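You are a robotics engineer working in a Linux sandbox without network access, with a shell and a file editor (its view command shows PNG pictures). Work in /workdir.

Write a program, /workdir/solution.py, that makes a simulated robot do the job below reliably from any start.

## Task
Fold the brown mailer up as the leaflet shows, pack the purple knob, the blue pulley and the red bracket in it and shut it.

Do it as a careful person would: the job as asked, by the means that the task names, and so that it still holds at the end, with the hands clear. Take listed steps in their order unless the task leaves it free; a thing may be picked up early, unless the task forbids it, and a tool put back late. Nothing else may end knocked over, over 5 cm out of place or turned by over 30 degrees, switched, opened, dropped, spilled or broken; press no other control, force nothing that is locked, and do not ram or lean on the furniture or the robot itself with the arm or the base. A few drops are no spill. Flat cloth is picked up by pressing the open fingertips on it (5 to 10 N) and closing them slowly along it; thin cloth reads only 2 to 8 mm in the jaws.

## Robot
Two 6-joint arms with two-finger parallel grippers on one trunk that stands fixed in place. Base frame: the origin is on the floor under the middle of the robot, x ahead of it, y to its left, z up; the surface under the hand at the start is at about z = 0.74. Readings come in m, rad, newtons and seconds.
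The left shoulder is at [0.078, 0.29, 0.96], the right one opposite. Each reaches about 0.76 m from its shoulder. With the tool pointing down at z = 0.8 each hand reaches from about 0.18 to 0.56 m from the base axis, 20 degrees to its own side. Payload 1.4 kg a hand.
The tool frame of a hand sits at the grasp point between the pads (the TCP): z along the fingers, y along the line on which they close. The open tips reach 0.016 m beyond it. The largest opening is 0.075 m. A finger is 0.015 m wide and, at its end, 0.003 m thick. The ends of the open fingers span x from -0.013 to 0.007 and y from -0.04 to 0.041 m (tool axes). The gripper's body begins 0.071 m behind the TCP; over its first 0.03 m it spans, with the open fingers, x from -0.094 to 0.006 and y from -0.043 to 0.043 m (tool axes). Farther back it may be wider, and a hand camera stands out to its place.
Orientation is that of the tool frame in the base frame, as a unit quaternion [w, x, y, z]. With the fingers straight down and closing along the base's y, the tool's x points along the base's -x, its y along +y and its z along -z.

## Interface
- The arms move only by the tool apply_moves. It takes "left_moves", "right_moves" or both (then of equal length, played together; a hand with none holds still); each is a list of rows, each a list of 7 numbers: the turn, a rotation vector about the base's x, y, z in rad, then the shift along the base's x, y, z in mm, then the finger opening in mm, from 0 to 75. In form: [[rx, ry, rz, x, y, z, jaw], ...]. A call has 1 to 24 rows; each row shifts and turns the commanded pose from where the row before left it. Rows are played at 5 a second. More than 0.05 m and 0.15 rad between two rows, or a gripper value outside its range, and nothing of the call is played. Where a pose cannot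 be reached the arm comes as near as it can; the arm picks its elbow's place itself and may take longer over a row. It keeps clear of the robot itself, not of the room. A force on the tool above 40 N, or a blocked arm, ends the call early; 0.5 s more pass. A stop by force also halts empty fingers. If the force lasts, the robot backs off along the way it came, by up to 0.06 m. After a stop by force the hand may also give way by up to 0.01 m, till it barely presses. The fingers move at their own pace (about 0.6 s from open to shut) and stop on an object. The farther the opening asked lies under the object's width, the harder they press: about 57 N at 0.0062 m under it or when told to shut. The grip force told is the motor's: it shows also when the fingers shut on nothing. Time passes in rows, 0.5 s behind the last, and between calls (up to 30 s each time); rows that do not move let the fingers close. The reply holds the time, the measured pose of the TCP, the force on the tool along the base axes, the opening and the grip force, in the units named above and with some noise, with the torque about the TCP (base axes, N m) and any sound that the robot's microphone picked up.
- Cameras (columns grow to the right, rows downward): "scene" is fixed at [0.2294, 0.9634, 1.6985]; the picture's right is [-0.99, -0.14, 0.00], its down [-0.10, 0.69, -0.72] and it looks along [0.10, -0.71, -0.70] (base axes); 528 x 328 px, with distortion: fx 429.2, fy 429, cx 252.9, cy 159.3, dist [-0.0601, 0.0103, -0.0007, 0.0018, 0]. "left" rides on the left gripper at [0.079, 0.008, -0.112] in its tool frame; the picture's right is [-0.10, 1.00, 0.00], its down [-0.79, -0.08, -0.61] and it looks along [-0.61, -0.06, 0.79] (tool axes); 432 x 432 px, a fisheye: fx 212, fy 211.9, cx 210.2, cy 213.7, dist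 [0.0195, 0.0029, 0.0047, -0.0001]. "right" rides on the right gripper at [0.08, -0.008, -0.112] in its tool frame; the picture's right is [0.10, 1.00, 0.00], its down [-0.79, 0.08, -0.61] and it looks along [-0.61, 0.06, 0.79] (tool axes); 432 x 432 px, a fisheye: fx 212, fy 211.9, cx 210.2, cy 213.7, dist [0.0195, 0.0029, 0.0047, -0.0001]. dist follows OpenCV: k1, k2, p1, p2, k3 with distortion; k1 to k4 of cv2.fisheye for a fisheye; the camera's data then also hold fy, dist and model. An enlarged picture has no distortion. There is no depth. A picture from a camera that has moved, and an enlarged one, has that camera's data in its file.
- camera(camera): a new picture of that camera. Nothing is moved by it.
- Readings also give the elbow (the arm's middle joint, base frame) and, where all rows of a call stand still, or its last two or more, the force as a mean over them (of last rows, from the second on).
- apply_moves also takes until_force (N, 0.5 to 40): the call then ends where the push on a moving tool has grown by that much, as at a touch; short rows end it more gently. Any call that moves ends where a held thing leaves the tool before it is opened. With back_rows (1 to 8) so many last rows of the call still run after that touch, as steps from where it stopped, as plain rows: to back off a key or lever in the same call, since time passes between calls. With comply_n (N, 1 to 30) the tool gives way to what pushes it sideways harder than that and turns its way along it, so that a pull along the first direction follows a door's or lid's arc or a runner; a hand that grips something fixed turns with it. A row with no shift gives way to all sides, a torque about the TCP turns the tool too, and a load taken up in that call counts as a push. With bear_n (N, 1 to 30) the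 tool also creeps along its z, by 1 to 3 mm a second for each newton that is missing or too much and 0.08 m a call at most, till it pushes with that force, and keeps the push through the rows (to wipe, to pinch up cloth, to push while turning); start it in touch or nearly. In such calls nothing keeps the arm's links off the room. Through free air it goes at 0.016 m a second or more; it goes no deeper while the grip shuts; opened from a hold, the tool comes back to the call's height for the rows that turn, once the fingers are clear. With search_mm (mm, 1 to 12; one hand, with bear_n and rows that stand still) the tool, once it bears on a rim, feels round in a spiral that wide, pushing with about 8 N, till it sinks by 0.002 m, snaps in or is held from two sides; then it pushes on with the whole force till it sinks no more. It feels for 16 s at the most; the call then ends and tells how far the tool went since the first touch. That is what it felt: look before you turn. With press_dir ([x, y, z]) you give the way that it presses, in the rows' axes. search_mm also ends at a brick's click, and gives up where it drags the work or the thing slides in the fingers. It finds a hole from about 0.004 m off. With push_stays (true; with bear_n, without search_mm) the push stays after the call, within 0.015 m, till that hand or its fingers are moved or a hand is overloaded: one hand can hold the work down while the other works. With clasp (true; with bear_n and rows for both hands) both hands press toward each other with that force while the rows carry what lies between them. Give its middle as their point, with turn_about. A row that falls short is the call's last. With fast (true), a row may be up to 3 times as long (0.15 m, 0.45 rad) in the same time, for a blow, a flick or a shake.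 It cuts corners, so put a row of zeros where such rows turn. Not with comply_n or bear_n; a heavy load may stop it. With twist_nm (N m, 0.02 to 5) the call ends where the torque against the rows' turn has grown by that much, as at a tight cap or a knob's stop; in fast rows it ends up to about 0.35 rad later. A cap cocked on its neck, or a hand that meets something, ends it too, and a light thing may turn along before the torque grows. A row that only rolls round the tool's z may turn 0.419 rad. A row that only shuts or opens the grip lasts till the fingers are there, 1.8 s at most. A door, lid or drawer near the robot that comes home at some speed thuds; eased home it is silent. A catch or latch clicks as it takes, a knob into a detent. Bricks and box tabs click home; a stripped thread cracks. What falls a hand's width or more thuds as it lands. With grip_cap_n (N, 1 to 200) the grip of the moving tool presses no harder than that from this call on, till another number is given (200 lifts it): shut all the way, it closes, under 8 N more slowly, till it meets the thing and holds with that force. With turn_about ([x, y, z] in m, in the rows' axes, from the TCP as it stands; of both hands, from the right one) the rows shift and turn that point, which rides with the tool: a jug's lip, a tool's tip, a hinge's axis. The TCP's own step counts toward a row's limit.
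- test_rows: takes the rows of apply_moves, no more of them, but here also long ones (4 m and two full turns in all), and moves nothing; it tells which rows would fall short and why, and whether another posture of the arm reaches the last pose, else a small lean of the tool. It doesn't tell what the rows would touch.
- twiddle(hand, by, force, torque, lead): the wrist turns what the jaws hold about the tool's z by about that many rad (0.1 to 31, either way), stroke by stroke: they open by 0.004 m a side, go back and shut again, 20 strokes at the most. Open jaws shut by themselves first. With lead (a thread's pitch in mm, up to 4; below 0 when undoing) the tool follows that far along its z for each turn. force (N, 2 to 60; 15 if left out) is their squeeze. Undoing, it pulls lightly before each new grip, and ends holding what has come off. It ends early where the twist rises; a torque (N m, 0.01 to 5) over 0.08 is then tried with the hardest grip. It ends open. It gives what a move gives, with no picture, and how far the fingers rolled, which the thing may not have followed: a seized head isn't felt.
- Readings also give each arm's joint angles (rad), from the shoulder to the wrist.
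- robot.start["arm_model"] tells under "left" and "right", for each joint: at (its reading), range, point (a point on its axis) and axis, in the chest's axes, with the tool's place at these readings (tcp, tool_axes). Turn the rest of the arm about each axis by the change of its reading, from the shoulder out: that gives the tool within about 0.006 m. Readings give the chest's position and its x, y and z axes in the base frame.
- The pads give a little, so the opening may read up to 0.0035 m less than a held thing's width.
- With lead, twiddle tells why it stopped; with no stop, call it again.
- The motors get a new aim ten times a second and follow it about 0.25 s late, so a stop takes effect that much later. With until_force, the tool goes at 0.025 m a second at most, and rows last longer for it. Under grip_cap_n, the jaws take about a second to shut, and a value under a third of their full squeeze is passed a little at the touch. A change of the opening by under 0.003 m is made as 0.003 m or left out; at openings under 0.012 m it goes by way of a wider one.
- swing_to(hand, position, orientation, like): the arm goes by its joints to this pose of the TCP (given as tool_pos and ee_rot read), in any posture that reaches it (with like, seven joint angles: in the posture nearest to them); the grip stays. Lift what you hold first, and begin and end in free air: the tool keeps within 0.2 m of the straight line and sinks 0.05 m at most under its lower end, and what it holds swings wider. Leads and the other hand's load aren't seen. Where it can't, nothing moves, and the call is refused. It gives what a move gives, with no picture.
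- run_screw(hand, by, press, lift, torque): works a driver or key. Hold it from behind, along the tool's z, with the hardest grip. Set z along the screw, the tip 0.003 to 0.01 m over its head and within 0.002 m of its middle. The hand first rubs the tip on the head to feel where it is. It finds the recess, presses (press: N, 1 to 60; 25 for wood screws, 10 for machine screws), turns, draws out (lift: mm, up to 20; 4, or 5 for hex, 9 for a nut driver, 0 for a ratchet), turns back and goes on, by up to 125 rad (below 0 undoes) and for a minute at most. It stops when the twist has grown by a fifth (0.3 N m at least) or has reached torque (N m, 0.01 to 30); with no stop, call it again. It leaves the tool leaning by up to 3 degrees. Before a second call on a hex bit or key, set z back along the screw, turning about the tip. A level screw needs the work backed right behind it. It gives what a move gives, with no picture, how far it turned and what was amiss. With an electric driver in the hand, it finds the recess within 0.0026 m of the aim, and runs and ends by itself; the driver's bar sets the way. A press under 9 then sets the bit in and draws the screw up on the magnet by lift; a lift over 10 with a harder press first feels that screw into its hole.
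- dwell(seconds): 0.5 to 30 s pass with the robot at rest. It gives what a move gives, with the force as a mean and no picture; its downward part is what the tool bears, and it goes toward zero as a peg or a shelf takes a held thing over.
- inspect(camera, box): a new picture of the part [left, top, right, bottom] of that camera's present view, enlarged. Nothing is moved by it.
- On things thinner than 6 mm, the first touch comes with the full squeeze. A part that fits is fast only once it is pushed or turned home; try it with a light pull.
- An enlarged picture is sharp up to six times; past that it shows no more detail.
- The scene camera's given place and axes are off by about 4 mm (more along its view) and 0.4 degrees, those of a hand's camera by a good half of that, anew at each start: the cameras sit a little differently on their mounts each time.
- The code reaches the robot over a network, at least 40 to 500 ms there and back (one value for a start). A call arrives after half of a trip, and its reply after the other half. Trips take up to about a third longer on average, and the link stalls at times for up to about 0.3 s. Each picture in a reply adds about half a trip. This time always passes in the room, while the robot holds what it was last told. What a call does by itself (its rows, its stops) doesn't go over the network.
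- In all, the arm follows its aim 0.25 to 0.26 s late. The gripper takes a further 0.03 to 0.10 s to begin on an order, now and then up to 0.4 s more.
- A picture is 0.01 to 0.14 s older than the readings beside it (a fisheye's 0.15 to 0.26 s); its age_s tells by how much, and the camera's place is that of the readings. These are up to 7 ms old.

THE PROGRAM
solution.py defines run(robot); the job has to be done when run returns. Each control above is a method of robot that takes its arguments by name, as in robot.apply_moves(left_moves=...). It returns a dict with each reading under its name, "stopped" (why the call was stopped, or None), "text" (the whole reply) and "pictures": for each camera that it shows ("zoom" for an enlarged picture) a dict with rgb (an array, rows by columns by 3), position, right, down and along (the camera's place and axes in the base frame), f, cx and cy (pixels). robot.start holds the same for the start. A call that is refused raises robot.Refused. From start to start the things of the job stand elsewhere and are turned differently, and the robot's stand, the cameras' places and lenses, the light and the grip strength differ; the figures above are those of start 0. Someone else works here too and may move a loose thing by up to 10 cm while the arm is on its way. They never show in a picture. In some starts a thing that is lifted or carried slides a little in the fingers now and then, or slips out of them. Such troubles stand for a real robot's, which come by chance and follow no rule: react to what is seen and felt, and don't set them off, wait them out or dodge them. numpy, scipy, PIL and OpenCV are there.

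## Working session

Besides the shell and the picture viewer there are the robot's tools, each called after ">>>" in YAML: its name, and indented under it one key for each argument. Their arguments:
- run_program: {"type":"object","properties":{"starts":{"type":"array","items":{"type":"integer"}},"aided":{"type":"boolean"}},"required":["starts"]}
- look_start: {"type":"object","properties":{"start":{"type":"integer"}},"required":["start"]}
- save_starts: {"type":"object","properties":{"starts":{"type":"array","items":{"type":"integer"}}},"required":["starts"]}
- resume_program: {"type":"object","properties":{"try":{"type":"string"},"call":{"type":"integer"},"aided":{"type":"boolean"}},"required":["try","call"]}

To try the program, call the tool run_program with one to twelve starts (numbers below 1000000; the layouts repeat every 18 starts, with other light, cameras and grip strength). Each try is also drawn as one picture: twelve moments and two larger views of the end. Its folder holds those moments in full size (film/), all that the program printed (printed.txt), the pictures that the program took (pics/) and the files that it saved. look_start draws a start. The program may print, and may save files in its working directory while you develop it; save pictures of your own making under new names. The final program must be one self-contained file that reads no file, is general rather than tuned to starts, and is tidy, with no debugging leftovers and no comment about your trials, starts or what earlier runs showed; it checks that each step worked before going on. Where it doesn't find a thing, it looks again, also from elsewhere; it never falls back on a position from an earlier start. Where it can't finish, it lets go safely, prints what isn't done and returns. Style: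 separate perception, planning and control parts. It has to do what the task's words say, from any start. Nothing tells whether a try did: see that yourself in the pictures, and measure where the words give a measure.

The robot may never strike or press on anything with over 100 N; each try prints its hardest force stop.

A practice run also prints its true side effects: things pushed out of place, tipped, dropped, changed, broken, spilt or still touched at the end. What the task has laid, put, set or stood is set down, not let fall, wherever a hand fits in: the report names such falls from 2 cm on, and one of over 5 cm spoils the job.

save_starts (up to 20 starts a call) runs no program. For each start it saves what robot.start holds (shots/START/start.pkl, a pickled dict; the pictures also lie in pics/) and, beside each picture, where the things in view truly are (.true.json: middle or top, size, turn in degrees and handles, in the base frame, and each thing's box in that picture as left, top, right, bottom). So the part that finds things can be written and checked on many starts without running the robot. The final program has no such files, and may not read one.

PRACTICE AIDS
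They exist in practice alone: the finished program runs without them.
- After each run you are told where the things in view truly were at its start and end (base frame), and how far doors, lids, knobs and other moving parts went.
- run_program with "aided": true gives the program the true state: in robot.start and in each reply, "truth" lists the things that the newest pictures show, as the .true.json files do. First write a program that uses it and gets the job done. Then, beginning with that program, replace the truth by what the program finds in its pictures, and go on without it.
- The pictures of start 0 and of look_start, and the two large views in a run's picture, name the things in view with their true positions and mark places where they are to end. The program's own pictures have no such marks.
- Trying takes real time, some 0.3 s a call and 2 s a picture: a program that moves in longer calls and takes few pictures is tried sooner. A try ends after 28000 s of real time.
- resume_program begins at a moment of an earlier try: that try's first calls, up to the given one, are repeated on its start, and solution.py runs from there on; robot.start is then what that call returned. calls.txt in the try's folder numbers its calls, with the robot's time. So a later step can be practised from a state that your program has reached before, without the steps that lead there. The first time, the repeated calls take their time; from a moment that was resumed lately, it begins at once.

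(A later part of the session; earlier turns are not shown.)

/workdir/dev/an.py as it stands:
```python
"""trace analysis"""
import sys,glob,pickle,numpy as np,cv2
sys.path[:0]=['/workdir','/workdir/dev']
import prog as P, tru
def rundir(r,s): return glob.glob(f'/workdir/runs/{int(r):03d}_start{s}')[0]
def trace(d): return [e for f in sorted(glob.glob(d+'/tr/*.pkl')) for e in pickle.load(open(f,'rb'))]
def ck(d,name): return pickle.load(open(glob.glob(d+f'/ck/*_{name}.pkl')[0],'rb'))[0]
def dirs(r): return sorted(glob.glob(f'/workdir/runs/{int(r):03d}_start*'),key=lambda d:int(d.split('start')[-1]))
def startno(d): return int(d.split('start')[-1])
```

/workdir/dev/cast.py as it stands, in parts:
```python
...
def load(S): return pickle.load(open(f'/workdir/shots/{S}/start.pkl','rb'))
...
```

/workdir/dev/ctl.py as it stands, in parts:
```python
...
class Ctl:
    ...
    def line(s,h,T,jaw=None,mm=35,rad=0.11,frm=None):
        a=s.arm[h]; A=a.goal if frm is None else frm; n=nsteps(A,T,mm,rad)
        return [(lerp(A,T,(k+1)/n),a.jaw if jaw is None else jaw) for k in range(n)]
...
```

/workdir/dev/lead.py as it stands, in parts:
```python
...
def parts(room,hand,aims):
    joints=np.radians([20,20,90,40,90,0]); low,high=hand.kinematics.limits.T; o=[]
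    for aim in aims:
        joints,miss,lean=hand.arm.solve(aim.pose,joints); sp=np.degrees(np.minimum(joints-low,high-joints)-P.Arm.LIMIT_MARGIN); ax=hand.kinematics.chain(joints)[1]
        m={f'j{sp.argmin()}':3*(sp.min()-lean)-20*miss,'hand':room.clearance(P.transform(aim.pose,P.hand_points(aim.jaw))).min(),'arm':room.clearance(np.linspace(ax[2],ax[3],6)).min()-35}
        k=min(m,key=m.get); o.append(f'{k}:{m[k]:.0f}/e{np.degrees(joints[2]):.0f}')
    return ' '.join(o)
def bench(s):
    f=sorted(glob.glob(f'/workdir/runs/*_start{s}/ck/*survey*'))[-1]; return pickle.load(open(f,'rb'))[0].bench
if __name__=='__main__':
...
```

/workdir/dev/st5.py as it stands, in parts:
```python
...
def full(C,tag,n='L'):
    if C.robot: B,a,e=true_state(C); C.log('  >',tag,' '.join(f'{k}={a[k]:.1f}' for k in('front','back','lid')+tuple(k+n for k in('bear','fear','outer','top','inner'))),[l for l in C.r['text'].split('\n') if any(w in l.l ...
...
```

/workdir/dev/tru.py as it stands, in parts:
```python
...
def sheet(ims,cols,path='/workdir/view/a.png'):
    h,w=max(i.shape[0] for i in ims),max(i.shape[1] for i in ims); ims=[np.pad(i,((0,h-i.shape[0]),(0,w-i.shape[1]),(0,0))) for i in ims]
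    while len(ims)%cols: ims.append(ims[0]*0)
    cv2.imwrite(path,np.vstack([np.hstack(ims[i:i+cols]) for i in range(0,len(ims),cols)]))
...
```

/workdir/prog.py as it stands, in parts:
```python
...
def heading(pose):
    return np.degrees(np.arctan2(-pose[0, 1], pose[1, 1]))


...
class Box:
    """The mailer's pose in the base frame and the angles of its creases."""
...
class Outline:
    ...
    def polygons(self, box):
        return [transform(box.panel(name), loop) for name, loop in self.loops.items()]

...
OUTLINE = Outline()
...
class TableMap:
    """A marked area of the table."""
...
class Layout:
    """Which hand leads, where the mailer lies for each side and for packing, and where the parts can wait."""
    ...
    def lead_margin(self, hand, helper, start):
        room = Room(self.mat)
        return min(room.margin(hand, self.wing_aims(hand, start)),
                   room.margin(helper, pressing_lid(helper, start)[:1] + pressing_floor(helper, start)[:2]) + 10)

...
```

```bash
cd /workdir && sed -n 1,250p src/7_steps.py
```

```text
# ======================================================================================
# The steps of the job
# ======================================================================================


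class LongWalls:
    """One hand steers the lid by a wing; the other holds the floor, creases the back wall and takes the front wall."""

    LIFT = 120

    def __init__(self, bench, hand, place):
        self.bench, self.hand, self.helper, self.place = bench, hand, bench.other(hand), place
        self.grip = WingGrip(hand)

    def steer(self, back, wing=0, lid=0, twist=30, frame=None, **options):
        return self.grip.aim(self.bench.box.pose if frame is None else frame, back, wing, twist, lid, **options)

    def take_wing(self):
        self.grip = WingGrip(self.hand)
        if self.bench.box["back"] < 25:
            self.pry_wing()
        else:
            self.pinch_raised_wing()
        self.bench.confirm_hold(self.hand, "wing", ONE_CARD)

    def pry_wing(self):
        """Pries the flat wing up by its edge, slips a finger under it and pinches it."""
        bench, hand, helper, grip = self.bench, self.hand, self.helper, self.grip
        before = bench.box.pose
        bench.move({hand: [bench.reach(hand).beside(grip.pry(before, 150, 100), (-45, 0, 0), 40)],
                    helper: [bench.reach(helper).beside(pressing_lid(helper, before)[0], (-15, 50, 80), 40)]}, wait=1)
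        bench.look(bench.hands)
        frame = bench.box.pose
        if not near(frame, before, 25, 10):
            raise Setback("the mailer has been moved")

        def edge(*spot, **options):
            return grip.pry(frame, *spot, **options)

        holding = pressing_lid(helper, frame)
        bench.move({hand: [edge(145, 15), edge(145, 0, step=8), edge(145, 0, down(5))], helper: holding}, back=0)
        if bench.box[hand.own("wing")] < 9:
            seat = [edge(138, 0, (0, -3, -5)), edge(135, 0, (0, -6, -5)), edge(135, 0, (0, -9, -4)), edge(135, 0, (0, -9.5, -3))]
            arc = [edge(WING_V - 1 + 49 * cosd(angle), 49 * sind(angle), (0, -9.5, 0), 4) for angle in (4, 10, 20, 31, 42)]
            aims = seat + arc + [edge(128, 33), edge(146, 30)]
            bench.move({hand: aims, helper: [holding[-1].but(push=holding[-1].push - 0.4 * aim.push * (1, 1, 0)) for aim in aims]},
                       **hand.own_folds(wing=17))
        pinch = grip.pinch(frame)
        bench.move({hand: [edge(148, 25), grip.fork(frame, 152, 25, step=30), grip.fork(frame, 144, 2), grip.fork(frame, 143, 2, down(2)),
                           grip.fork(frame, 130, 2, (0, -3, -1), 5), grip.fork(frame, 119, 7, (0, -2, 0), 5),
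                           pinch.but(jaw=8, step=5), pinch]}, wait=3, **hand.own_folds(wing=35))

    def pinch_raised_wing(self):
        bench, hand, box = self.bench, self.hand, self.bench.box
        astride = self.grip.raising(Room(bench.mat), [box.pose], box["back"], box[hand.own("wing")], box["lid"])[0].but(jaw=44)
        off = astride.backed_off(55)
        bench.move({hand: [bench.reach(hand).beside(off, (-30, 20, 50)), off, astride, astride.but(jaw=10), astride.but(jaw=0)]}, wait=3)

    def bring_to_place(self):
        """Raises the lid clear of what stands behind it and slides the mailer to where both hands reach it well."""
        bench, hand, helper, room = self.bench, self.hand, self.helper, Room(self.bench.mat)
        self.take_wing()
        start, on_floor = bench.box.pose, pressing_floor(helper, bench.box.pose)
        bench.move({helper: [helper.aim.eased(), bench.reach(helper).beside(helper.aim, (0, 0, 25))] + on_floor})
        top = highest_back(helper, start)
        rising = [self.grip.raising(room, [start], back)[0] for back in np.linspace(20, top, 6)
                  if back > min(bench.box["back"], top - 1)]
        carrying = self.grip.raising(room, [blend(start, self.place, share) for share in (0, 0.5, 1)], 55, 20)[0]
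        bench.move({hand: rising}, back=top - 6, lid=6, **hand.own_folds(wing=10))
        bench.driver.dwell(8)
        bench.move({hand: self.grip.raising(room, [start], (top + 55) / 2) + [carrying]}, wait=2, back=50, lid=5, **hand.own_folds(wing=20))
        bench.move({helper: [on_floor[1], bench.reach(helper).beside(on_floor[1], (10, 50, 110))]})
        for _ in range(3):
            grip = inverse(bench.box.pose) @ hand.aim.pose
            way = [shift(z=3) @ blend(bench.box.pose, self.place, share) for share in (0.1, 0.5, 0.9)] + [self.place]
            bench.move({hand: [Aim(pose @ grip, step=12) for pose in way],
                        helper: [Reach(helper, self.place).pose(LOOKOUT, step=40)]}, wait=2, pose=self.place)
            bench.look([helper], SLIGHTLY_RAISED)
            bench.expect(laid_flat(bench.box.pose))
            if near(bench.box.pose, self.place, 15, 5):
                self.grip.refit(bench.box.pose, 55, 20)
                return
        raise Setback("the mailer does not follow the hand")

    def crease_back(self):
        """Card springs back by almost half, so the wall is folded right over and pressed."""
        bench, hand, helper = self.bench, self.hand, self.helper
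        reach = bench.reach(helper)
        turn = attitude(-30, -22, 25)
        on_floor = pressing(helper, bench.box.pose, -30, 0, turn, 17)
        bench.move({helper: [reach.tip((-50, 40, 100), turn)] + on_floor})
        bench.move({hand: [self.steer(75, 12, twist=25), self.steer(94, 4, push=down(3))]}, back=94, **hand.own_folds(wing=4))
        bench.move({hand: [self.steer(96, 4, push=down(6))],
                    helper: [on_floor[1], reach.tip((-42, 0, 22), turn), reach.tip((-70, 40, 60), turn),
                             reach.tip((-100, 190, 120), attitude(-40, -15, 30))]})
        turn = attitude(-55, 0, 22)
        bench.move({hand: [self.steer(back, 0, lid, push=down(6)) for back, lid in ((110, -2), (124, -4), (138, -6))],
                    helper: [reach.tip((-40, 240, 120), turn), reach.tip((45, 220, 90), turn)]},
                   back=133, **hand.own_folds(wing=0))

        def on_wall(back, force, gap=0):
            spot = transform(panel_pose("back", {"back": back}), [BACK_U + 49, 30, -gap]) + [4 * sind(back), 0, 0]
            return reach.tip(spot, turn, push=force * np.array([-sind(back + 6), 0, cosd(back + 6)]), step=30 if gap else 8)

        bench.move({helper: [reach.tip((42, 130, 70), turn), on_wall(135, 0, 16), on_wall(136, 3)]})
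        for back, force in ((141, 7), (145, 11), (149, 15), (153, 19)):
            bench.move({helper: [on_wall(back, force)], hand: [self.steer(back, -2, -6, push=(0.35 * force, 0, -4))]},
                       wait=6, back=back - 6)
        # Meanwhile the wing is bent back: if it stayed bent from the prying, it would catch the side flap.
        bench.move({hand: [self.steer(153, -22, -6).but(push=hand.aim.push)]})
        bench.driver.dwell(8)
        bench.move({hand: [self.steer(142, 0, -6, push=down(5))],
                    helper: [on_wall(146, 0), on_wall(140, 0, 25), reach.tip((36, 130, 70), turn), reach.tip((30, 230, 100), turn)]},
                   back=136, lid=-3, back_ear=-24, back_ear_r=-24)
        bench.move({hand: [self.steer(125, 0, -4, push=down(4)), self.steer(105, 0, -3, push=down(2)), self.steer(90, 2, -1)],
                    helper: [reach.tip((-60, 250, 160), turn)]}, back=90)
        bench.look_out([helper])
        self.grip.refit(bench.box.pose, 90, 2)

    def fold_front(self):
        """The flat front wall can only be taken in the air; both hands fold it up as they set the mailer down."""
        bench, hand, helper = self.bench, self.hand, self.helper
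        if not hand.hold:
            self.take_wing()
        start = bench.box.pose
        air = shift(-10, 15 * hand.side, self.LIFT) @ self.place @ make_pose(rot_z(18 * hand.side))
        bench.move({hand: [self.steer(78, 5, frame=shift(z=20) @ start), self.steer(69, 7, frame=shift(z=50) @ start),
                           self.steer(60, 8, frame=air, step=20)],
                    helper: [Reach(helper, air).pose(viewing((-170, 270, 150), (0, 0, 40)), 46, step=40)]},
                   wait=2, pose=shift(z=-12) @ air @ tilt(10), back=70)
        bench.look([helper], IN_THE_AIR)
        level = self.fork_front()
        grip = FrontGrip(helper)
        offset, steering, folding = inverse(air) @ level, [], []
        for share in np.linspace(0, 1, 15)[1:]:
            frame = blend(air, shift(z=self.LIFT) @ self.place, ramp(share, 0.3, 0.9))
            frame = shift(z=-self.LIFT * ramp(share, 0.3, 1)) @ frame
            steering.append(self.steer(60 + 24 * share, 8 - 5 * share, frame=frame, step=40))
            frame = frame @ blend(offset, np.eye(4), min(1, 1.5 * share)) @ tilt(26 * (1 - share))
            folding.append(grip.aim(frame, np.interp(share, [0, 0.3, 0.8], [14, 50, 90]), step=40))
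        bench.move({hand: steering, helper: folding}, pose=self.place, back=84, front=90)
        bench.move({hand: [self.steer(84, -10)], helper: [folding[-1].but(push=down(8))]}, wait=5, **hand.own_folds(wing=0))
        bench.release(hand)

    def fork_front(self):
        """Takes the front wall between the open jaws; returns the mailer's frame without its tilt."""
        bench, helper = self.bench, self.helper
        turn = square_attitude(-90, -50, 22)

        def frames():
            level = bench.box.pose @ tilt(-np.degrees(np.arcsin(-bench.box.pose[2, 0])))
            return level, transform(inverse(level) @ bench.box.panel("front"), [-120, FrontGrip.SPOT * helper.side, CARD / 2])

        def fork(ahead, up, step=30):
            level, edge = frames()
            tip = [edge[0] + ahead, FrontGrip.SPOT, edge[2] + up]
            return Reach(helper, level).pose(make_pose(turn, tip - turn @ PAD_MIDDLE), 46, step=step)

        bench.move({helper: [fork(-45, 60), fork(-25, 25)]})
        bench.look([helper], IN_THE_AIR)
        level, seated = frames()[0], fork(28, 0, 10)
        pinch = FrontGrip(helper).aim(level @ tilt(26), 14)
        bench.move({helper: [fork(-16, 2), seated]})
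        bench.move({helper: [seated.towards(pinch, 0.7).but(jaw=40), pinch.but(jaw=12), pinch]},
                   wait=3, pose=level @ tilt(26), back=84, front=14)
        bench.confirm_hold(helper, "front wall", ONE_CARD)
        return level


class SideWall:
    """One hand folds in the ears of its side, rolls the side flap over them and locks its tabs in the floor.

    A subclass says how the other hand holds the mailer meanwhile.
    """

    # An ear's angle, and the tool's attitude at that angle.
    EAR_ATTITUDES = {"front_ear": ((-15, 0, -2, 16), (55, 0, -17, 18), (152, 0, -22, 21)),
                     "back_ear": ((-65, 68, 12, 42), (-15, 68, -3, 42), (152, 68, -33, 41))}

    def __init__(self, bench, hand):
        self.bench, self.hand, self.helper = bench, hand, bench.other(hand)
        self.clicks_before_rolling = None

    def fold(self):
        """Goes on from the state that the pictures show."""
        self.hold_mailer()
        if self.clicks_before_rolling is None:
            self.fold_ears()
            self.lift_flap()
            self.fold_ears()
        if self.angle("outer") < 80:
            self.square_walls()
            self.roll()
        else:
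            self.bench.move({self.hand: [self.astride(100, 130, 44), self.astride(88, 72, 44)]})
        self.lock()

    def angle(self, crease):
        return self.bench.box[self.hand.own(crease)]

    def walls(self):
        return {crease: self.bench.box[crease] for crease in ("front", "back", "lid")}

    def fold_ear(self, ear, approach, retreat, farthest, seconds):
        """Folds an ear far over and holds it there, so that it springs back to a right angle."""
        bench, hand, reach = self.bench, self.hand, self.bench.reach(self.hand)
        keys = np.array(self.EAR_ATTITUDES[ear], float)
        spot = (np.sign(PANELS[ear].outline[0, 0]) * (BACK_U + 30), WALL_V + 42)

        def push(angle, force=1.5):
            folds = {**self.walls(), ear: angle}
            tool = behind(ear, folds, spot, attitude(*(np.interp(angle, keys[:, 0], keys[:, k]) for k in (1, 2, 3))))
            return reach.pose(tool, push=force * panel_pose(ear, folds)[:3, 2])

        start = min(self.angle(ear), 0)
        first, last = push(start - 20, 0), push(100, 0)
        bench.move({hand: [reach.beside(first, offset) for offset in approach] + [first]})
        angles = np.linspace(start, farthest, 10)
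        bench.move({hand: [push(angle) for angle in angles]})
        if hand.is_caught():
            way_back = [push(angle, 0) for angle in angles[::-1]] + [first] + [reach.beside(first, offset) for offset in approach[::-1]]
            bench.move({hand: way_back}, **hand.own_folds(**{ear: start}))
            return
        bench.expect(**hand.own_folds(**{ear: farthest}))
        bench.driver.dwell(seconds)
        bench.move({hand: [push(125, 0), last, reach.beside(last, retreat)]}, **hand.own_folds(**{ear: 90}))

    def ears_are_in(self):
        return min(self.angle("front_ear"), self.angle("back_ear")) >= 70

    def fold_ears(self):
        bench = self.bench
        for _ in range(3):
            if self.ears_are_in():
                return
            if self.angle("front_ear") < 70:
                self.fold_ear("front_ear", [(0, 30, 90), (0, 10, 55)], (0, 20, 45), 152, 2)
            if self.angle("back_ear") < 70:
                self.fold_ear("back_ear", [(-60, 45, 25), (0, 40, 5)], (-5, 50, 25), 160, 7)
                if "back" not in bench.settled:
                    bench.expect(back=bench.box["back"] - 12)
            bench.look_out([self.hand])
        if not self.ears_are_in():
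            raise Setback(f"the {self.hand.name} ears do not stay in")

    def low(self, v, z, step=30):
        return self.bench.reach(self.hand).tip((-32, v, z), attitude(0, -10, np.interp(v, [205, 240], [46, 34])), step=step)

    def curl(self, outer, top=0, inner=0, lean=None, jaw=0, gap=None, force=0, step=12):
        lean = np.interp(outer, [30, 60, 90], [50, 45, 30]) if lean is None else lean
```

```bash
cd /workdir && cat runs/073_start530601/printed.txt; python3 dev/pt.py 73 530601 30 200 2>&1 | cut -c1-200 | head -70
```

```text
While folding the back wall: an arm would meet the robot or the other arm
While folding the back wall: an arm would meet the robot or the other arm
While folding the back wall: an arm would meet the robot or the other arm
While folding the back wall: an arm would meet the robot or the other arm
Not done: folding the back wall; folding the front wall; folding the first side; folding the second side; packing the parts; shutting the lid
t 377.6 calls 270 cpu 40
30 32s make_room:2335 T(252,252,18) d[-1,-4,0,0,0,0] |L e-2,0,-1 r0 w0.0 |R e-1,0,0 r0 w0.0
33 36s pick:2060 T(252,252,18) d[-1,-4,0,0,0,0] |L e-2,-2,-2 r1 w64.2
36 39s grip:2078 T(252,252,18) d[-1,-4,0,0,0,0] |L e-3,-2,-1 r0 w64.2
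38 42s grip:2079 T(252,252,18) d[-1,-4,0,0,0,0] |L e-2,-2,-1 r0 w44.6
40 43s grip:2083 T(252,252,18) d[-1,-4,0,0,0,0] |L e-2,-2,-1 r0 w44.0
45 51s put_aside:2120 T(253,252,18) d[-1,-4,0,0,0,0] |L e-1,0,0 r0 w44.0
47 53s set_down:2092 T(253,252,18) d[-1,-4,0,0,0,0] |L e-5,0,-2 r1 w44.0
49 56s set_down:2096 T(253,252,18) d[-1,-4,0,0,0,0] |L e-1,1,-3 r0 w53.0
53 60s pick:2060 T(252,252,18) d[-1,-4,0,0,0,0] |L e-2,-1,-1 r0 w63.9
56 63s grip:2078 T(252,252,18) d[-1,-4,0,0,0,0] |L e-3,2,-1 r1 w63.9
58 65s grip:2079 T(252,252,18) d[-1,-4,0,0,0,0] |L e-2,1,-1 r0 w41.5
60 67s grip:2083 T(252,252,18) d[-1,-4,0,0,0,0] |L e-2,1,-1 r0 w40.6
63 76s put_aside:2120 T(253,252,18) d[-1,-4,0,0,0,0] |L e1,1,1 r0 w40.6
65 78s set_down:2092 T(253,252,18) d[-1,-4,0,0,0,0] |L e-4,2,-4 r1 w40.6
67 82s set_down:2096 T(252,252,18) d[-1,-4,0,0,0,0] |L e1,-1,0 r0 w49.6
71 86s pick:2060 T(252,252,18) d[-1,-4,0,0,0,0] |R e-1,1,0 r0 w64.5
74 88s grip:2078 T(252,252,18) d[-1,-4,0,0,0,0] |R e-3,-2,-2 r0 w64.5
76 91s grip:2079 T(252,252,18) d[-1,-4,0,0,0,0] |R e-2,-1,-2 r0 w43.7
78 93s grip:2083 T(252,252,18) d[-1,-4,0,0,0,0] |R e-2,-1,-2 r0 w43.1
81 104s put_aside:2120 T(253,252,18) d[-1,-4,0,0,0,0] |R e2,-2,-1 r0 w43.1
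83 106s set_down:2092 T(253,252,18) d[-1,-4,0,0,0,0] |R e-3,2,-4 r1 w43.1
85 110s set_down:2096 T(253,252,18) d[-1,-4,0,0,0,0] |R e-1,0,-3 r0 w52.1
   # 86 STEP making room True
86 110s making room T(253,252,18) d[-1,-4,0,0,0,0]
88 114s pry_wing:1610 T(252,252,18) d[-1,-4,0,0,0,0] |L e-2,-1,-1 r0 w0.0 |R e0,2,3 r11 w46.2
90 114s LOOK pry_wing:1612 T(252,252,18) d[0,-5,0,0,0,0] fit 222 0.93
92 118s pry_wing:1621 T(252,252,18) d[0,-5,0,0,0,0] |L e-3,1,-4 r1 w0.0 |R e-2,0,2 r15 w46.2
94 123s pry_wing:1626 T(252,252,18) d[0,-5,0,0,0,0] wR5/17 |L e-3,1,-4 r1 w0.0 |R e-1,-1,-1 r16 w46.2
98 130s pry_wing:1629 T(253,252,18) d[0,-5,1,0,0,0] wR35 |R e-2,0,1 r1 w2.2
102 136s bring_to_place:1644 T(254,253,18) d[1,-4,0,0,0,0] |L e-6,2,-1 r1 w0.0 |R e-1,1,1 r0 w2.2
104 140s bring_to_place:1649 T(253,253,18) d[1,-4,0,0,0,0] B64 L8 wR22/10 |R e5,-3,-5 r2 w2.2
107 150s bring_to_place:1651 T(253,253,18) d[1,-4,0,0,0,0] B50 |R e0,-4,-4 r2 w2.2
109 153s bring_to_place:1652 T(252,256,17) d[0,-1,2,0,-1,-1] L5 |L e1,-2,1 r1 w0.0 |R e-1,-3,-3 r2 w2.2
111 157s bring_to_place:1656 T(385,182,-6) d[-10,1,2,0,-1,0] B47/50 |L e1,-2,-1 r0 w0.0 |R e-6,-2,-5 r2 w2.2
112 157s LOOK bring_to_place:1658 T(385,182,-6) d[2,-3,2,0,0,0] fit 131 1.00
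114 162s crease_back:1671 T(386,182,-6) d[3,-4,1,0,-1,0] |L e-6,0,-2 r2 w0.0 |R e-6,-2,-5 r2 w2.2
116 164s crease_back:1672 T(385,181,-6) d[2,-4,0,0,0,0] B89/94 wR6 |R e2,-1,-4 r1 w2.2
118 168s crease_back:1673 T(385,181,-7) d[2,-4,0,0,0,0] |L e-1,-1,0 r1 w0.0 |R e2,-1,-5 r1 w2.2
120 170s crease_back:1677 T(380,183,-6) d[-3,-3,0,0,0,0] B134 L-1/6 wR0 |L e0,-2,-1 r0 w0.0 |R e-3,-2,-3 r0 w2.2
122 173s crease_back:1685 T(380,182,-6) d[-3,-3,0,0,0,0] |L e-1,-2,-1 r0 w0.0 |R e-4,-2,-3 r0 w2.2
124 175s crease_back:1687 T(370,189,-4) d[-14,2,0,0,0,2] B137 be-4/0 beR-4/0 |L e-6,-1,-4 r1 w0.0 |R e-5,1,-1 r1 w2.2
126 178s crease_back:1687 T(370,189,-4) d[-14,2,0,0,0,3] B140 be-8/0 beR-8/0 |L e-7,-1,-3 r1 w0.0 |R e-3,0,1 r1 w2.2
128 180s crease_back:1687 T(370,189,-4) d[-14,2,0,0,0,3] B143 be-15/0 beR-15/0 |L e-8,-1,-4 r2 w0.0 |R e-3,0,1 r1 w2.2
   # 129 test_rows stop None heard None right hand would fall short: row 1 (row 1: the arm would meet the robot's body; short by 0.007 m and 0.052 rad; no clear posture reaches the last pose from here
   # 130 test_rows stop None heard None right hand would fall short: row 1 (row 1: the arm would meet the robot's body; short by 0.004 m and 0.052 rad; no clear posture reaches the last pose from here
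   # 131 test_rows stop None heard None right hand would fall short: row 1 (row 1: the arm would meet the robot's body; short by 0.008 m and 0.052 rad; no clear posture reaches the last pose from here
   # 132 test_rows stop None heard None right hand would fall short: row 1 (row 1: the arm would meet the robot's body; short by 0.01 m and 0.052 rad; no clear posture reaches the last pose from here;
   # 133 test_rows stop None heard None right hand would fall short: row 1 (row 1: the arm would meet the robot's body; short by 0.013 m and 0.07 rad; no clear posture reaches the last pose from here;
133 180s crease_back:1687 T(370,189,-4) d[-14,2,0,0,0,3] |L e-8,-1,-4 r2 w0.0 |R e-3,0,1 r1 w2.2
   # 133 SETBACK Setback('an arm would meet the robot or the other arm')
135 183s withdraw:1454 T(387,178,-7) d[4,-6,0,0,0,-1] B140 L4 be-11/0 beR-11/0 |L e1,0,1 r1 w29.8
137 186s withdraw:1454 T(358,172,-18) d[-24,-17,0,0,0,-11] B115/143 wR11/0 be-3 beR-3 |R e-1,-1,-2 r1 w30.1
139 189s take_stock:1471 T(302,191,12) d[-82,-4,0,0,0,19] B83/90 L1/6 |L e0,0,1 r0 w29.8 |R e0,-1,-1 r0 w30.1
141 189s LOOK take_stock:1471 T(302,191,12) d[0,-2,0,0,0,0] fit 236 0.94
143 198s pinch_raised_wing:1637 T(302,191,12) d[0,-2,1,0,0,0] wR14 |R e-1,0,0 r0 w2.2
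145 203s bring_to_place:1644 T(302,191,12) d[0,-2,0,0,0,0] |L e-7,3,-1 r1 w0.0 |R e-1,0,0 r0 w2.2
147 204s bring_to_place:1649 T(302,191,12) d[0,-2,0,0,0,0] B89 |R e1,1,1 r1 w2.2
150 215s bring_to_place:1651 T(302,191,12) d[0,-2,0,0,0,0] B56/50 wR19 |R e-1,-1,1 r1 w2.2
152 218s bring_to_place:1652 T(304,194,11) d[2,0,2,-1,0,-2] |L e2,-2,1 r1 w0.0 |R e-1,0,2 r0 w2.2
154 220s bring_to_place:1656 T(389,182,-7) d[-6,1,4,0,3,-1] |L e-1,-1,-2 r0 w0.0 |R e-4,1,-1 r1 w2.2
155 220s LOOK bring_to_place:1658 T(389,182,-7) d[2,-4,3,0,0,0] fit 134 1.00
157 225s crease_back:1671 T(390,182,-7) d[3,-4,0,0,0,0] |L e-6,1,-3 r2 w0.0 |R e-4,1,-1 r1 w2.2
159 228s crease_back:1672 T(390,182,-7) d[3,-4,0,0,0,0] B94 wR5 |R e1,0,-2 r1 w2.2
161 231s crease_back:1673 T(390,182,-7) d[3,-4,0,0,0,0] B96 |L e0,-2,0 r0 w0.0 |R e-1,-1,-3 r0 w2.2
163 234s crease_back:1677 T(388,184,-8) d[0,-2,0,0,0,-1] B136/133 L-3/3 wR-0 |L e0,-3,0 r0 w0.0 |R e-4,1,-2 r1 w2.2
165 237s crease_back:1685 T(388,184,-8) d[0,-2,0,0,0,-1] |L e-1,-1,0 r0 w0.0 |R e-5,1,-3 r1 w2.2
167 239s crease_back:1687 T(386,185,-7) d[-2,-2,0,0,0,0] B140/135 be-8/0 beR-8/0 |L e-1,-1,0 r0 w0.0 |R e-1,-1,-1 r0 w2.2
169 241s crease_back:1687 T(385,185,-7) d[-3,-1,0,0,0,0] B143/139 be-15/0 beR-15/0 |L e-2,-1,-1 r0 w0.0 |R e-1,-1,0 r0 w2.2
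171 244s crease_back:1687 T(384,185,-7) d[-3,-1,0,0,0,0] B146 be-22/0 beR-22/0 |L e-4,0,-1 r1 w0.0 |R e1,-2,1 r0 w2.2
   # 172 test_rows stop None heard None right hand would fall short: row 1 (row 1: the arm would meet the robot's body; short by 0.007 m and 0.052 rad; no clear posture reaches the last pose from here
```

```bash
cd /workdir && cat dev/mapv.py; cat dev/plan.py; cat runs/073_start898035/printed.txt; ls -d runs/*start{15,33,51}; cat runs/068_start51/printed.txt
```

```text
import sys,pickle,glob,cv2; sys.path.insert(0,'/workdir/dev')
import an,numpy as np,lead,tru; P=an.P
ims=[]
for s in map(int,sys.argv[1:]):
    b=lead.bench(s); L=P.Layout(b.hands,b.mat,b.box.pose); K=0.8
    px=lambda p:np.int32(np.c_[(700-np.asarray(p).reshape(-1,np.shape(p)[-1])[:,1])*K,(800-np.asarray(p).reshape(-1,np.shape(p)[-1])[:,0])*K])
    im=np.full((int(720*K),int(1300*K),3),90,np.uint8)
    for c,m,bz in zip(P.TableMap.CELLS.reshape(-1,2),b.mat.marked.ravel(),L.busy.marked.ravel()):
        p=px(c)[0]
        if m: cv2.rectangle(im,tuple(map(int,p-4)),tuple(map(int,p+4)),(150,220,150) if not bz else (130,190,200),-1)
    for pose,col in((L.start,(30,60,110)),(L.first,(0,0,255)),(L.second,(255,0,0)),(L.packing,(0,0,0))):
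        bx=P.Box(pose,{} if pose is L.start else dict(front=90,back=90))
        for q in P.OUTLINE.polygons(bx): cv2.polylines(im,[px(q)],True,col,1)
    for n,p in b.parts.items(): cv2.circle(im,tuple(map(int,px(p[:3,3])[0])),int(24*K),{'p':(200,0,150),'b':(255,100,0),'r':(0,0,220)}[n[0]],-1)
    cv2.line(im,tuple(map(int,px([160,440])[0])),tuple(map(int,px([160,-440])[0])),(0,0,0),2)
    cv2.putText(im,f'{s} {L.leader.name} {L.first[1,3]:.0f} {L.second[1,3]:.0f} {L.packing[1,3]:.0f}',(5,20),0,0.6,(255,255,255),1); ims.append(im)
tru.sheet(ims,min(2,len(ims)))
"""grasps and places that the porter chooses, per layout"""
import sys; sys.path.insert(0,'/workdir/dev')
from dry2 import *
from multiprocessing import Pool
def one(s):
    j=dryjob(s,stride=None); b=j.bench; out=[]
    g0,d0=P.Porter.grip,P.Porter.set_down
    def grip(self,part,g):
        pl=b.parts[part.name][:3,3]; m=P.Room(b.mat,self.others(part)).margin(g.hand,[g.aim(pl,2,64)])
        out.append(f"{part.name[0]}{g.hand.name[0].upper()}({pl[0]:.0f},{pl[1]:.0f})y{g.yaw:.0f}l{g.lean}m{m:.0f}"); return g0(self,part,g)
    P.Porter.grip=grip
    try:
        j.make_room(); L=j.layout; out.append('|'); b.expect(L.packing,front=90,back=90); j.porter.pack_all()
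    except P.Setback as e: out.append(str(e))
    P.Porter.grip=g0; L=j.layout
    return f"{s} {L.leader.name[0]} {L.first[1,3]:.0f}/{P.heading(L.first):.0f} {L.second[1,3]:.0f}/{P.heading(L.second):.0f} "+' '.join(out)
for o in Pool(2).map(one,list(map(int,sys.argv[1:])) or range(18)): print(o)
While folding the back wall: stopped in row 8 (right hand): the force on the tool passed its limit at 40 N (the readings are from after the stop); the commanded pose is now the measured one
While folding the back wall: an arm would meet the robot or the other arm
While folding the first side: the right ears do not stay in
t 899.1 calls 606 cpu 53
runs/026_start15
runs/061_start15
runs/066_start15
runs/067_start33
runs/068_start51
While making room: the purple knob cannot be taken
While making room: the purple knob cannot be taken
While making room: the purple knob cannot be taken
While making room: the purple knob cannot be taken
Not done: making room; folding the back wall; folding the front wall; folding the first side; folding the second side; packing the parts; shutting the lid
t 270.6 calls 304 cpu 17
```

View /workdir/runs/073_start898035/film.png

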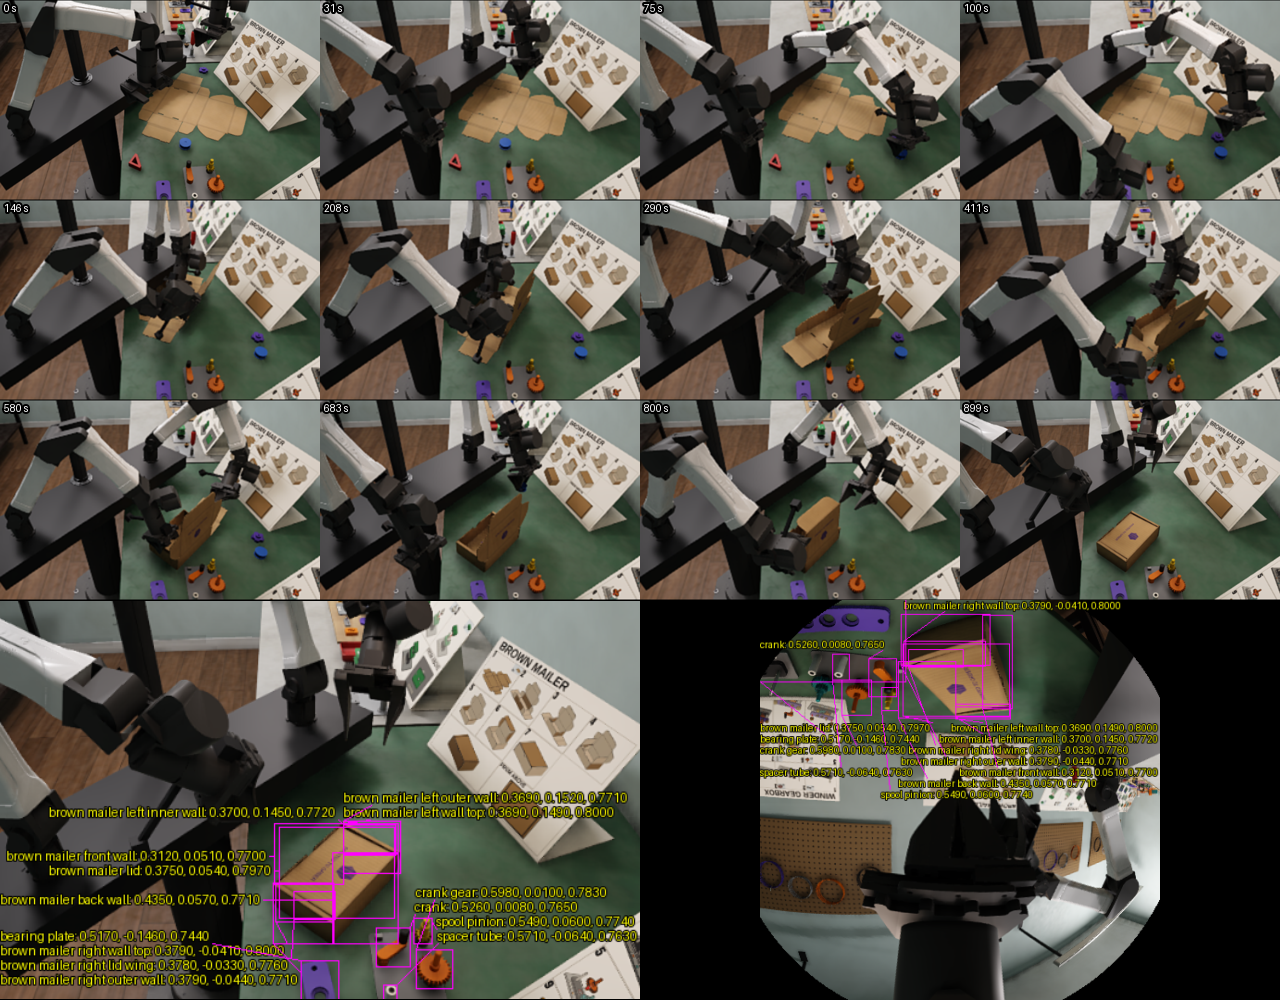

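```bash
cd /workdir && cat dev/lead.py | head -30; cat > /tmp/a.py <<'E'
import sys,pickle,glob,cv2; sys.path[:0]=['/workdir','/workdir/dev']
import an,numpy as np,tru; P=an.P
import prog; sys.modules['prog']=prog
ims=[]
for r,s in ((73,898035),(73,530601)):
    job,_=pickle.load(open(sorted(glob.glob(an.rundir(r,s)+'/ck/*survey*'))[0],'rb')); b=job.bench
    L=P.Layout(b.hands,b.mat,b.box.pose); K=0.8
    px=lambda p:np.int32(np.c_[(700-np.asarray(p).reshape(-1,np.shape(p)[-1])[:,1])*K,(800-np.asarray(p).reshape(-1,np.shape(p)[-1])[:,0])*K])
    im=np.full((int(720*K),int(1100*K),3),90,np.uint8)
    for c,m,bz in zip(P.TableMap.CELLS.reshape(-1,2),b.mat.marked.ravel(),L.busy.marked.ravel()):
        p=px(c)[0]
        if m: cv2.rectangle(im,tuple(map(int,p-4)),tuple(map(int,p+4)),(150,220,150) if not bz else (130,190,200),-1)
    for pose,col in((L.start,(30,60,110)),(L.first,(0,0,255)),(L.second,(255,0,0)),(L.packing,(0,0,0))):
        bx=P.Box(pose,{} if pose is L.start else dict(front=90,back=90))
        for q in P.OUTLINE.polygons(bx): cv2.polylines(im,[px(q)],True,col,1)
    for n,p in b.parts.items(): cv2.circle(im,tuple(map(int,px(p[:3,3])[0])),int(24*K),{'p':(200,0,150),'b':(255,100,0),'r':(0,0,220)}[n[0]],-1)
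    cv2.line(im,tuple(map(int,px([160,440])[0])),tuple(map(int,px([160,-440])[0])),(0,0,0),2)
    cv2.circle(im,tuple(map(int,px([506,-3])[0])),8,(0,140,255),-1)
    cv2.putText(im,f'{s} {L.leader.name} {L.first[1,3]:.0f}/{P.heading(L.first):.0f} {L.second[1,3]:.0f}/{P.heading(L.second):.0f} {L.packing[1,3]:.0f}',(5,20),0,0.6,(255,255,255),1); ims.append(im)
    print([ (h.name,round(L.lead_margin(h,o,L.start))) for h,o in (b.hands,b.hands[::-1])])
tru.sheet(ims,2)
E
python3 /tmp/a.py; python3 dev/pt.py 73 898035 86 260 2>&1 | cut -c1-220 | grep -v "test_rows" | head -60
```

```text
"""margins of both hands as leader, per layout, from recorded surveys"""
import sys,pickle,glob; sys.path.insert(0,'/workdir/dev')
import an,numpy as np; P=an.P
np.set_printoptions(precision=0,suppress=True,linewidth=200)
def parts(room,hand,aims):
    joints=np.radians([20,20,90,40,90,0]); low,high=hand.kinematics.limits.T; o=[]
    for aim in aims:
        joints,miss,lean=hand.arm.solve(aim.pose,joints); sp=np.degrees(np.minimum(joints-low,high-joints)-P.Arm.LIMIT_MARGIN); ax=hand.kinematics.chain(joints)[1]
        m={f'j{sp.argmin()}':3*(sp.min()-lean)-20*miss,'hand':room.clearance(P.transform(aim.pose,P.hand_points(aim.jaw))).min(),'arm':room.clearance(np.linspace(ax[2],ax[3],6)).min()-35}
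        k=min(m,key=m.get); o.append(f'{k}:{m[k]:.0f}/e{np.degrees(joints[2]):.0f}')
    return ' '.join(o)
def bench(s):
    f=sorted(glob.glob(f'/workdir/runs/*_start{s}/ck/*survey*'))[-1]; return pickle.load(open(f,'rb'))[0].bench
if __name__=='__main__':
  for s in map(int,sys.argv[1:] or range(18)):
    b=bench(s); room=P.Room(b.mat); st=b.box.pose; L=P.Layout(b.hands,b.mat,st)
    print(s,st[:2,3],round(P.heading(st)),L.leader.name)
    for h in b.hands:
        o=b.other(h); print('   ',h.name[0],f'{L.lead_margin(h,o,st):.0f}',parts(room,h,L.wing_aims(h,st)),'|',parts(room,o,P.pressing_lid(o,st)[:1]+P.pressing_floor(o,st)[:2]))
[('left', -97), ('right', -60)]
[('left', -101), ('right', -61)]
   # 86 STEP making room True
86 104s making room T(253,252,18) d[2,-6,0,0,0,0]
88 108s pry_wing:1610 T(252,252,18) d[1,-6,0,0,0,0] |L e-2,0,-2 r1 w0.0 |R e-1,1,-9 r9 w46.2
90 108s LOOK pry_wing:1612 T(252,252,18) d[2,-6,0,0,0,0] fit 230 0.96
   # 92 apply_moves stop stopped in row 8 (right hand): the force on the tool passed its limit at 40 N (the readings are from after the stop); the commanded pose is now the measured one heard None 
92 111s pry_wing:1621 T(252,252,18) d[2,-6,0,0,0,0] |L e0,0,0 r0 w0.0 |R e0,0,0 r0 w46.2
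   # 92 SETBACK Setback('stopped in row 8 (right hand): the force on the tool passed its limit at 40 N (the readings are from after the stop); the commanded pose is now the measured one')
94 113s withdraw:1454 T(252,253,18) d[2,-6,1,0,0,0] |L e2,0,2 r1 w30.1 |R e-3,0,-2 r0 w58.2
96 116s take_stock:1471 T(252,252,18) d[2,-6,1,0,0,0] |L e3,1,2 r0 w30.1 |R e-1,-2,-3 r1 w58.2
100 117s LOOK take_stock:1471 T(252,252,18) d[4,-6,1,0,0,0] fit 229 0.97
102 121s pry_wing:1610 T(252,253,18) d[5,-6,1,0,0,0] |L e3,1,1 r1 w0.0 |R e2,1,8 r11 w46.0
104 121s LOOK pry_wing:1612 T(252,253,18) d[1,-4,1,0,0,0] fit 236 0.97
106 125s pry_wing:1621 T(252,253,18) d[1,-4,0,0,0,0] |L e-3,3,-3 r1 w0.0 |R e-2,1,2 r15 w46.0
108 130s pry_wing:1626 T(252,253,18) d[1,-4,0,0,0,0] wR4/17 |L e-4,3,-3 r1 w0.0 |R e-1,0,-1 r16 w46.0
112 136s pry_wing:1629 T(253,252,18) d[2,-4,1,0,0,0] wR35 |R e-1,-1,2 r1 w2.1
116 143s bring_to_place:1644 T(254,253,18) d[2,-4,0,0,0,0] |L e-7,2,-2 r1 w0.0 |R e-1,0,2 r1 w2.1
118 146s bring_to_place:1649 T(254,253,18) d[2,-4,0,0,0,0] B64 L7 wR22/10 |R e5,-4,-5 r2 w2.3
121 157s bring_to_place:1651 T(254,253,18) d[2,-4,0,0,0,0] B49 |R e1,-5,-5 r1 w2.1
123 159s bring_to_place:1652 T(251,256,17) d[1,0,2,0,-1,-1] |L e-1,-1,3 r0 w0.0 |R e0,-4,-3 r1 w2.1
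125 164s bring_to_place:1656 T(390,185,-7) d[-5,5,2,0,-1,-1] B46/50 wR19 |L e-3,0,-1 r1 w0.0 |R e-5,-1,-4 r2 w2.1
126 164s LOOK bring_to_place:1658 T(390,185,-7) d[4,-4,1,0,0,0] fit 127 0.99
128 168s crease_back:1671 T(391,185,-7) d[5,-4,1,0,-1,0] L4 |L e-7,0,-2 r1 w0.0 |R e-5,-1,-5 r2 w2.1
130 170s crease_back:1672 T(391,185,-7) d[5,-5,0,0,0,0] B88/94 wR6 |R e5,0,-4 r1 w2.1
132 174s crease_back:1673 T(390,185,-8) d[4,-5,0,0,0,-1] L8 |L e0,-3,-1 r0 w0.0 |R e4,-2,-5 r1 w2.1
134 176s crease_back:1677 T(385,188,-8) d[-2,-3,0,0,0,0] B133 L-1/6 wR0 |L e2,-3,-1 r0 w0.0 |R e-3,0,-3 r1 w2.1
136 179s crease_back:1685 T(385,188,-8) d[-2,-3,0,0,0,0] |L e-2,-1,0 r0 w0.0 |R e-4,0,-4 r1 w2.1
138 181s crease_back:1687 T(379,191,-6) d[-8,0,0,0,0,1] B137 be-3/0 beR-3/0 |L e-5,0,-1 r1 w0.0 |R e-2,0,-2 r1 w2.1
140 183s crease_back:1687 T(379,191,-6) d[-8,-1,0,0,0,1] B140 be-9/0 beR-9/0 |L e-6,1,-2 r1 w0.0 |R e-1,0,-1 r1 w2.1
142 185s crease_back:1687 T(379,191,-6) d[-8,-1,0,0,0,1] B144 be-17/0 beR-17/0 |L e-8,1,-2 r1 w0.0 |R e-1,0,0 r1 w2.1
147 185s crease_back:1687 T(379,191,-6) d[-8,-1,0,0,0,1] |L e-8,1,-2 r1 w0.0 |R e-1,0,0 r1 w2.1
   # 147 SETBACK Setback('an arm would meet the robot or the other arm')
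149 188s withdraw:1454 T(393,182,-9) d[7,-8,0,0,0,-2] B140 L4 be-12/0 beR-12/0 |L e-2,3,4 r0 w29.9
151 191s withdraw:1454 T(375,172,-18) d[-10,-20,0,0,0,-10] B120/143 wR10/0 be-4/0 beR-4/0 |R e-1,-1,-1 r0 w30.1
153 194s take_stock:1471 T(319,186,12) d[-67,-13,0,0,0,20] B83/90 L1/6 |L e-1,1,0 r0 w29.9 |R e0,0,-1 r0 w30.1
155 194s LOOK take_stock:1471 T(319,186,12) d[3,-3,0,0,0,0] fit 227 0.94
157 204s pinch_raised_wing:1637 T(320,186,12) d[4,-3,1,0,0,0] |R e2,0,2 r0 w2.1
159 208s bring_to_place:1644 T(320,186,13) d[4,-3,0,0,0,0] |L e-5,3,-1 r1 w0.0 |R e2,0,2 r0 w2.1
161 210s bring_to_place:1649 T(320,186,13) d[4,-3,0,0,0,0] B90/86 wR13 |R e2,0,3 r1 w2.1
164 221s bring_to_place:1651 T(320,186,13) d[4,-3,0,0,0,0] B56/50 wR20 |R e2,0,4 r2 w2.1
166 223s bring_to_place:1652 T(320,188,12) d[4,-1,1,0,0,-1] |L e4,0,4 r1 w0.0 |R e1,0,4 r1 w2.1
168 226s bring_to_place:1656 T(388,181,-6) d[-7,0,4,0,3,0] |L e0,0,-1 r0 w0.0 |R e-4,2,1 r1 w2.1
169 226s LOOK bring_to_place:1658 T(388,181,-6) d[4,-3,2,0,0,0] B57/51 L0/8 fit 132 0.99
171 230s crease_back:1671 T(389,181,-6) d[5,-3,0,0,0,0] B54/51 |L e-7,2,-2 r1 w0.0 |R e-4,2,1 r1 w2.1
173 233s crease_back:1672 T(389,181,-6) d[5,-3,0,0,0,0] B94 wR4 |R e0,0,-2 r1 w2.1
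175 236s crease_back:1673 T(389,181,-6) d[5,-3,0,0,0,0] |L e0,0,-2 r0 w0.0 |R e-1,-1,-4 r0 w2.1
177 238s crease_back:1677 T(385,183,-6) d[1,-2,0,0,0,-1] B136/133 L-4/8 wR-1 |L e0,0,1 r0 w0.0 |R e-4,0,-3 r1 w2.1
179 241s crease_back:1685 T(385,182,-6) d[1,-2,0,0,0,-1] |L e-5,-1,2 r0 w0.0 |R e-5,0,-4 r1 w2.1
181 243s crease_back:1687 T(384,183,-6) d[0,-2,0,0,0,0] B140/135 be-10/0 beR-10/0 |L e-5,0,2 r1 w0.0 |R e-1,-1,-3 r0 w2.1
183 245s crease_back:1687 T(384,182,-6) d[0,-2,0,0,0,0] B144/139 be-18/0 beR-18/0 |L e-6,0,1 r1 w0.0 |R e-1,-2,-2 r1 w2.1
185 248s crease_back:1687 T(384,182,-6) d[0,-3,0,0,0,0] B148/143 be-25/0 beR-25/0 |L e-9,0,0 r2 w0.0 |R e0,-2,-1 r0 w2.1
188 248s crease_back:1687 T(384,182,-6) d[0,-2,0,0,0,0] be-28/0 beR-28/0 |L e-7,1,2 r2 w0.0 |R e3,-2,3 r2 w2.1
190 250s crease_back:1690 T(384,182,-6) d[0,-3,0,0,0,0] wR-22/0 be-33/0 beR-33/0 |R e3,-3,2 r1 w2.1
193 262s crease_back:1692 T(383,182,-6) d[-1,-3,0,0,0,0] B143/136 L-8/-3 wR-1 beR-26 |L e-1,2,0 r0 w0.0 |R e-3,-2,-4 r2 w2.1
195 265s crease_back:1695 T(387,181,-7) d[3,-4,1,0,0,-1] B89 L-1 |L e-2,-1,-4 r0 w0.0 |R e2,-4,-1 r2 w2.1
197 267s crease_back:1697 T(387,181,-7) d[3,-4,1,0,0,-2] |L e-3,1,-1 r0 w0.0 |R e2,-4,-1 r2 w2.1
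198 267s LOOK crease_back:1697 T(387,181,-7) d[4,-3,1,0,0,0] be-33/-24 fit 146 0.99
   # 198 STEP folding the back wall True
198 267s folding the back wall T(387,181,-7) d[4,-3,1,0,0,0]
200 271s fold_front:1707 T(409,157,-38) d[26,3,-2,-6,5,-16] B75/70 wR-8/-0 |L e-2,1,-1 r19 w46.2 |R e3,-6,-9 r2 w2.1
201 271s LOOK fold_front:1711 T(409,157,-38) d[8,-2,0,0,-1,0] wR-8/-1 be-33/-25 fit 113 0.98
```

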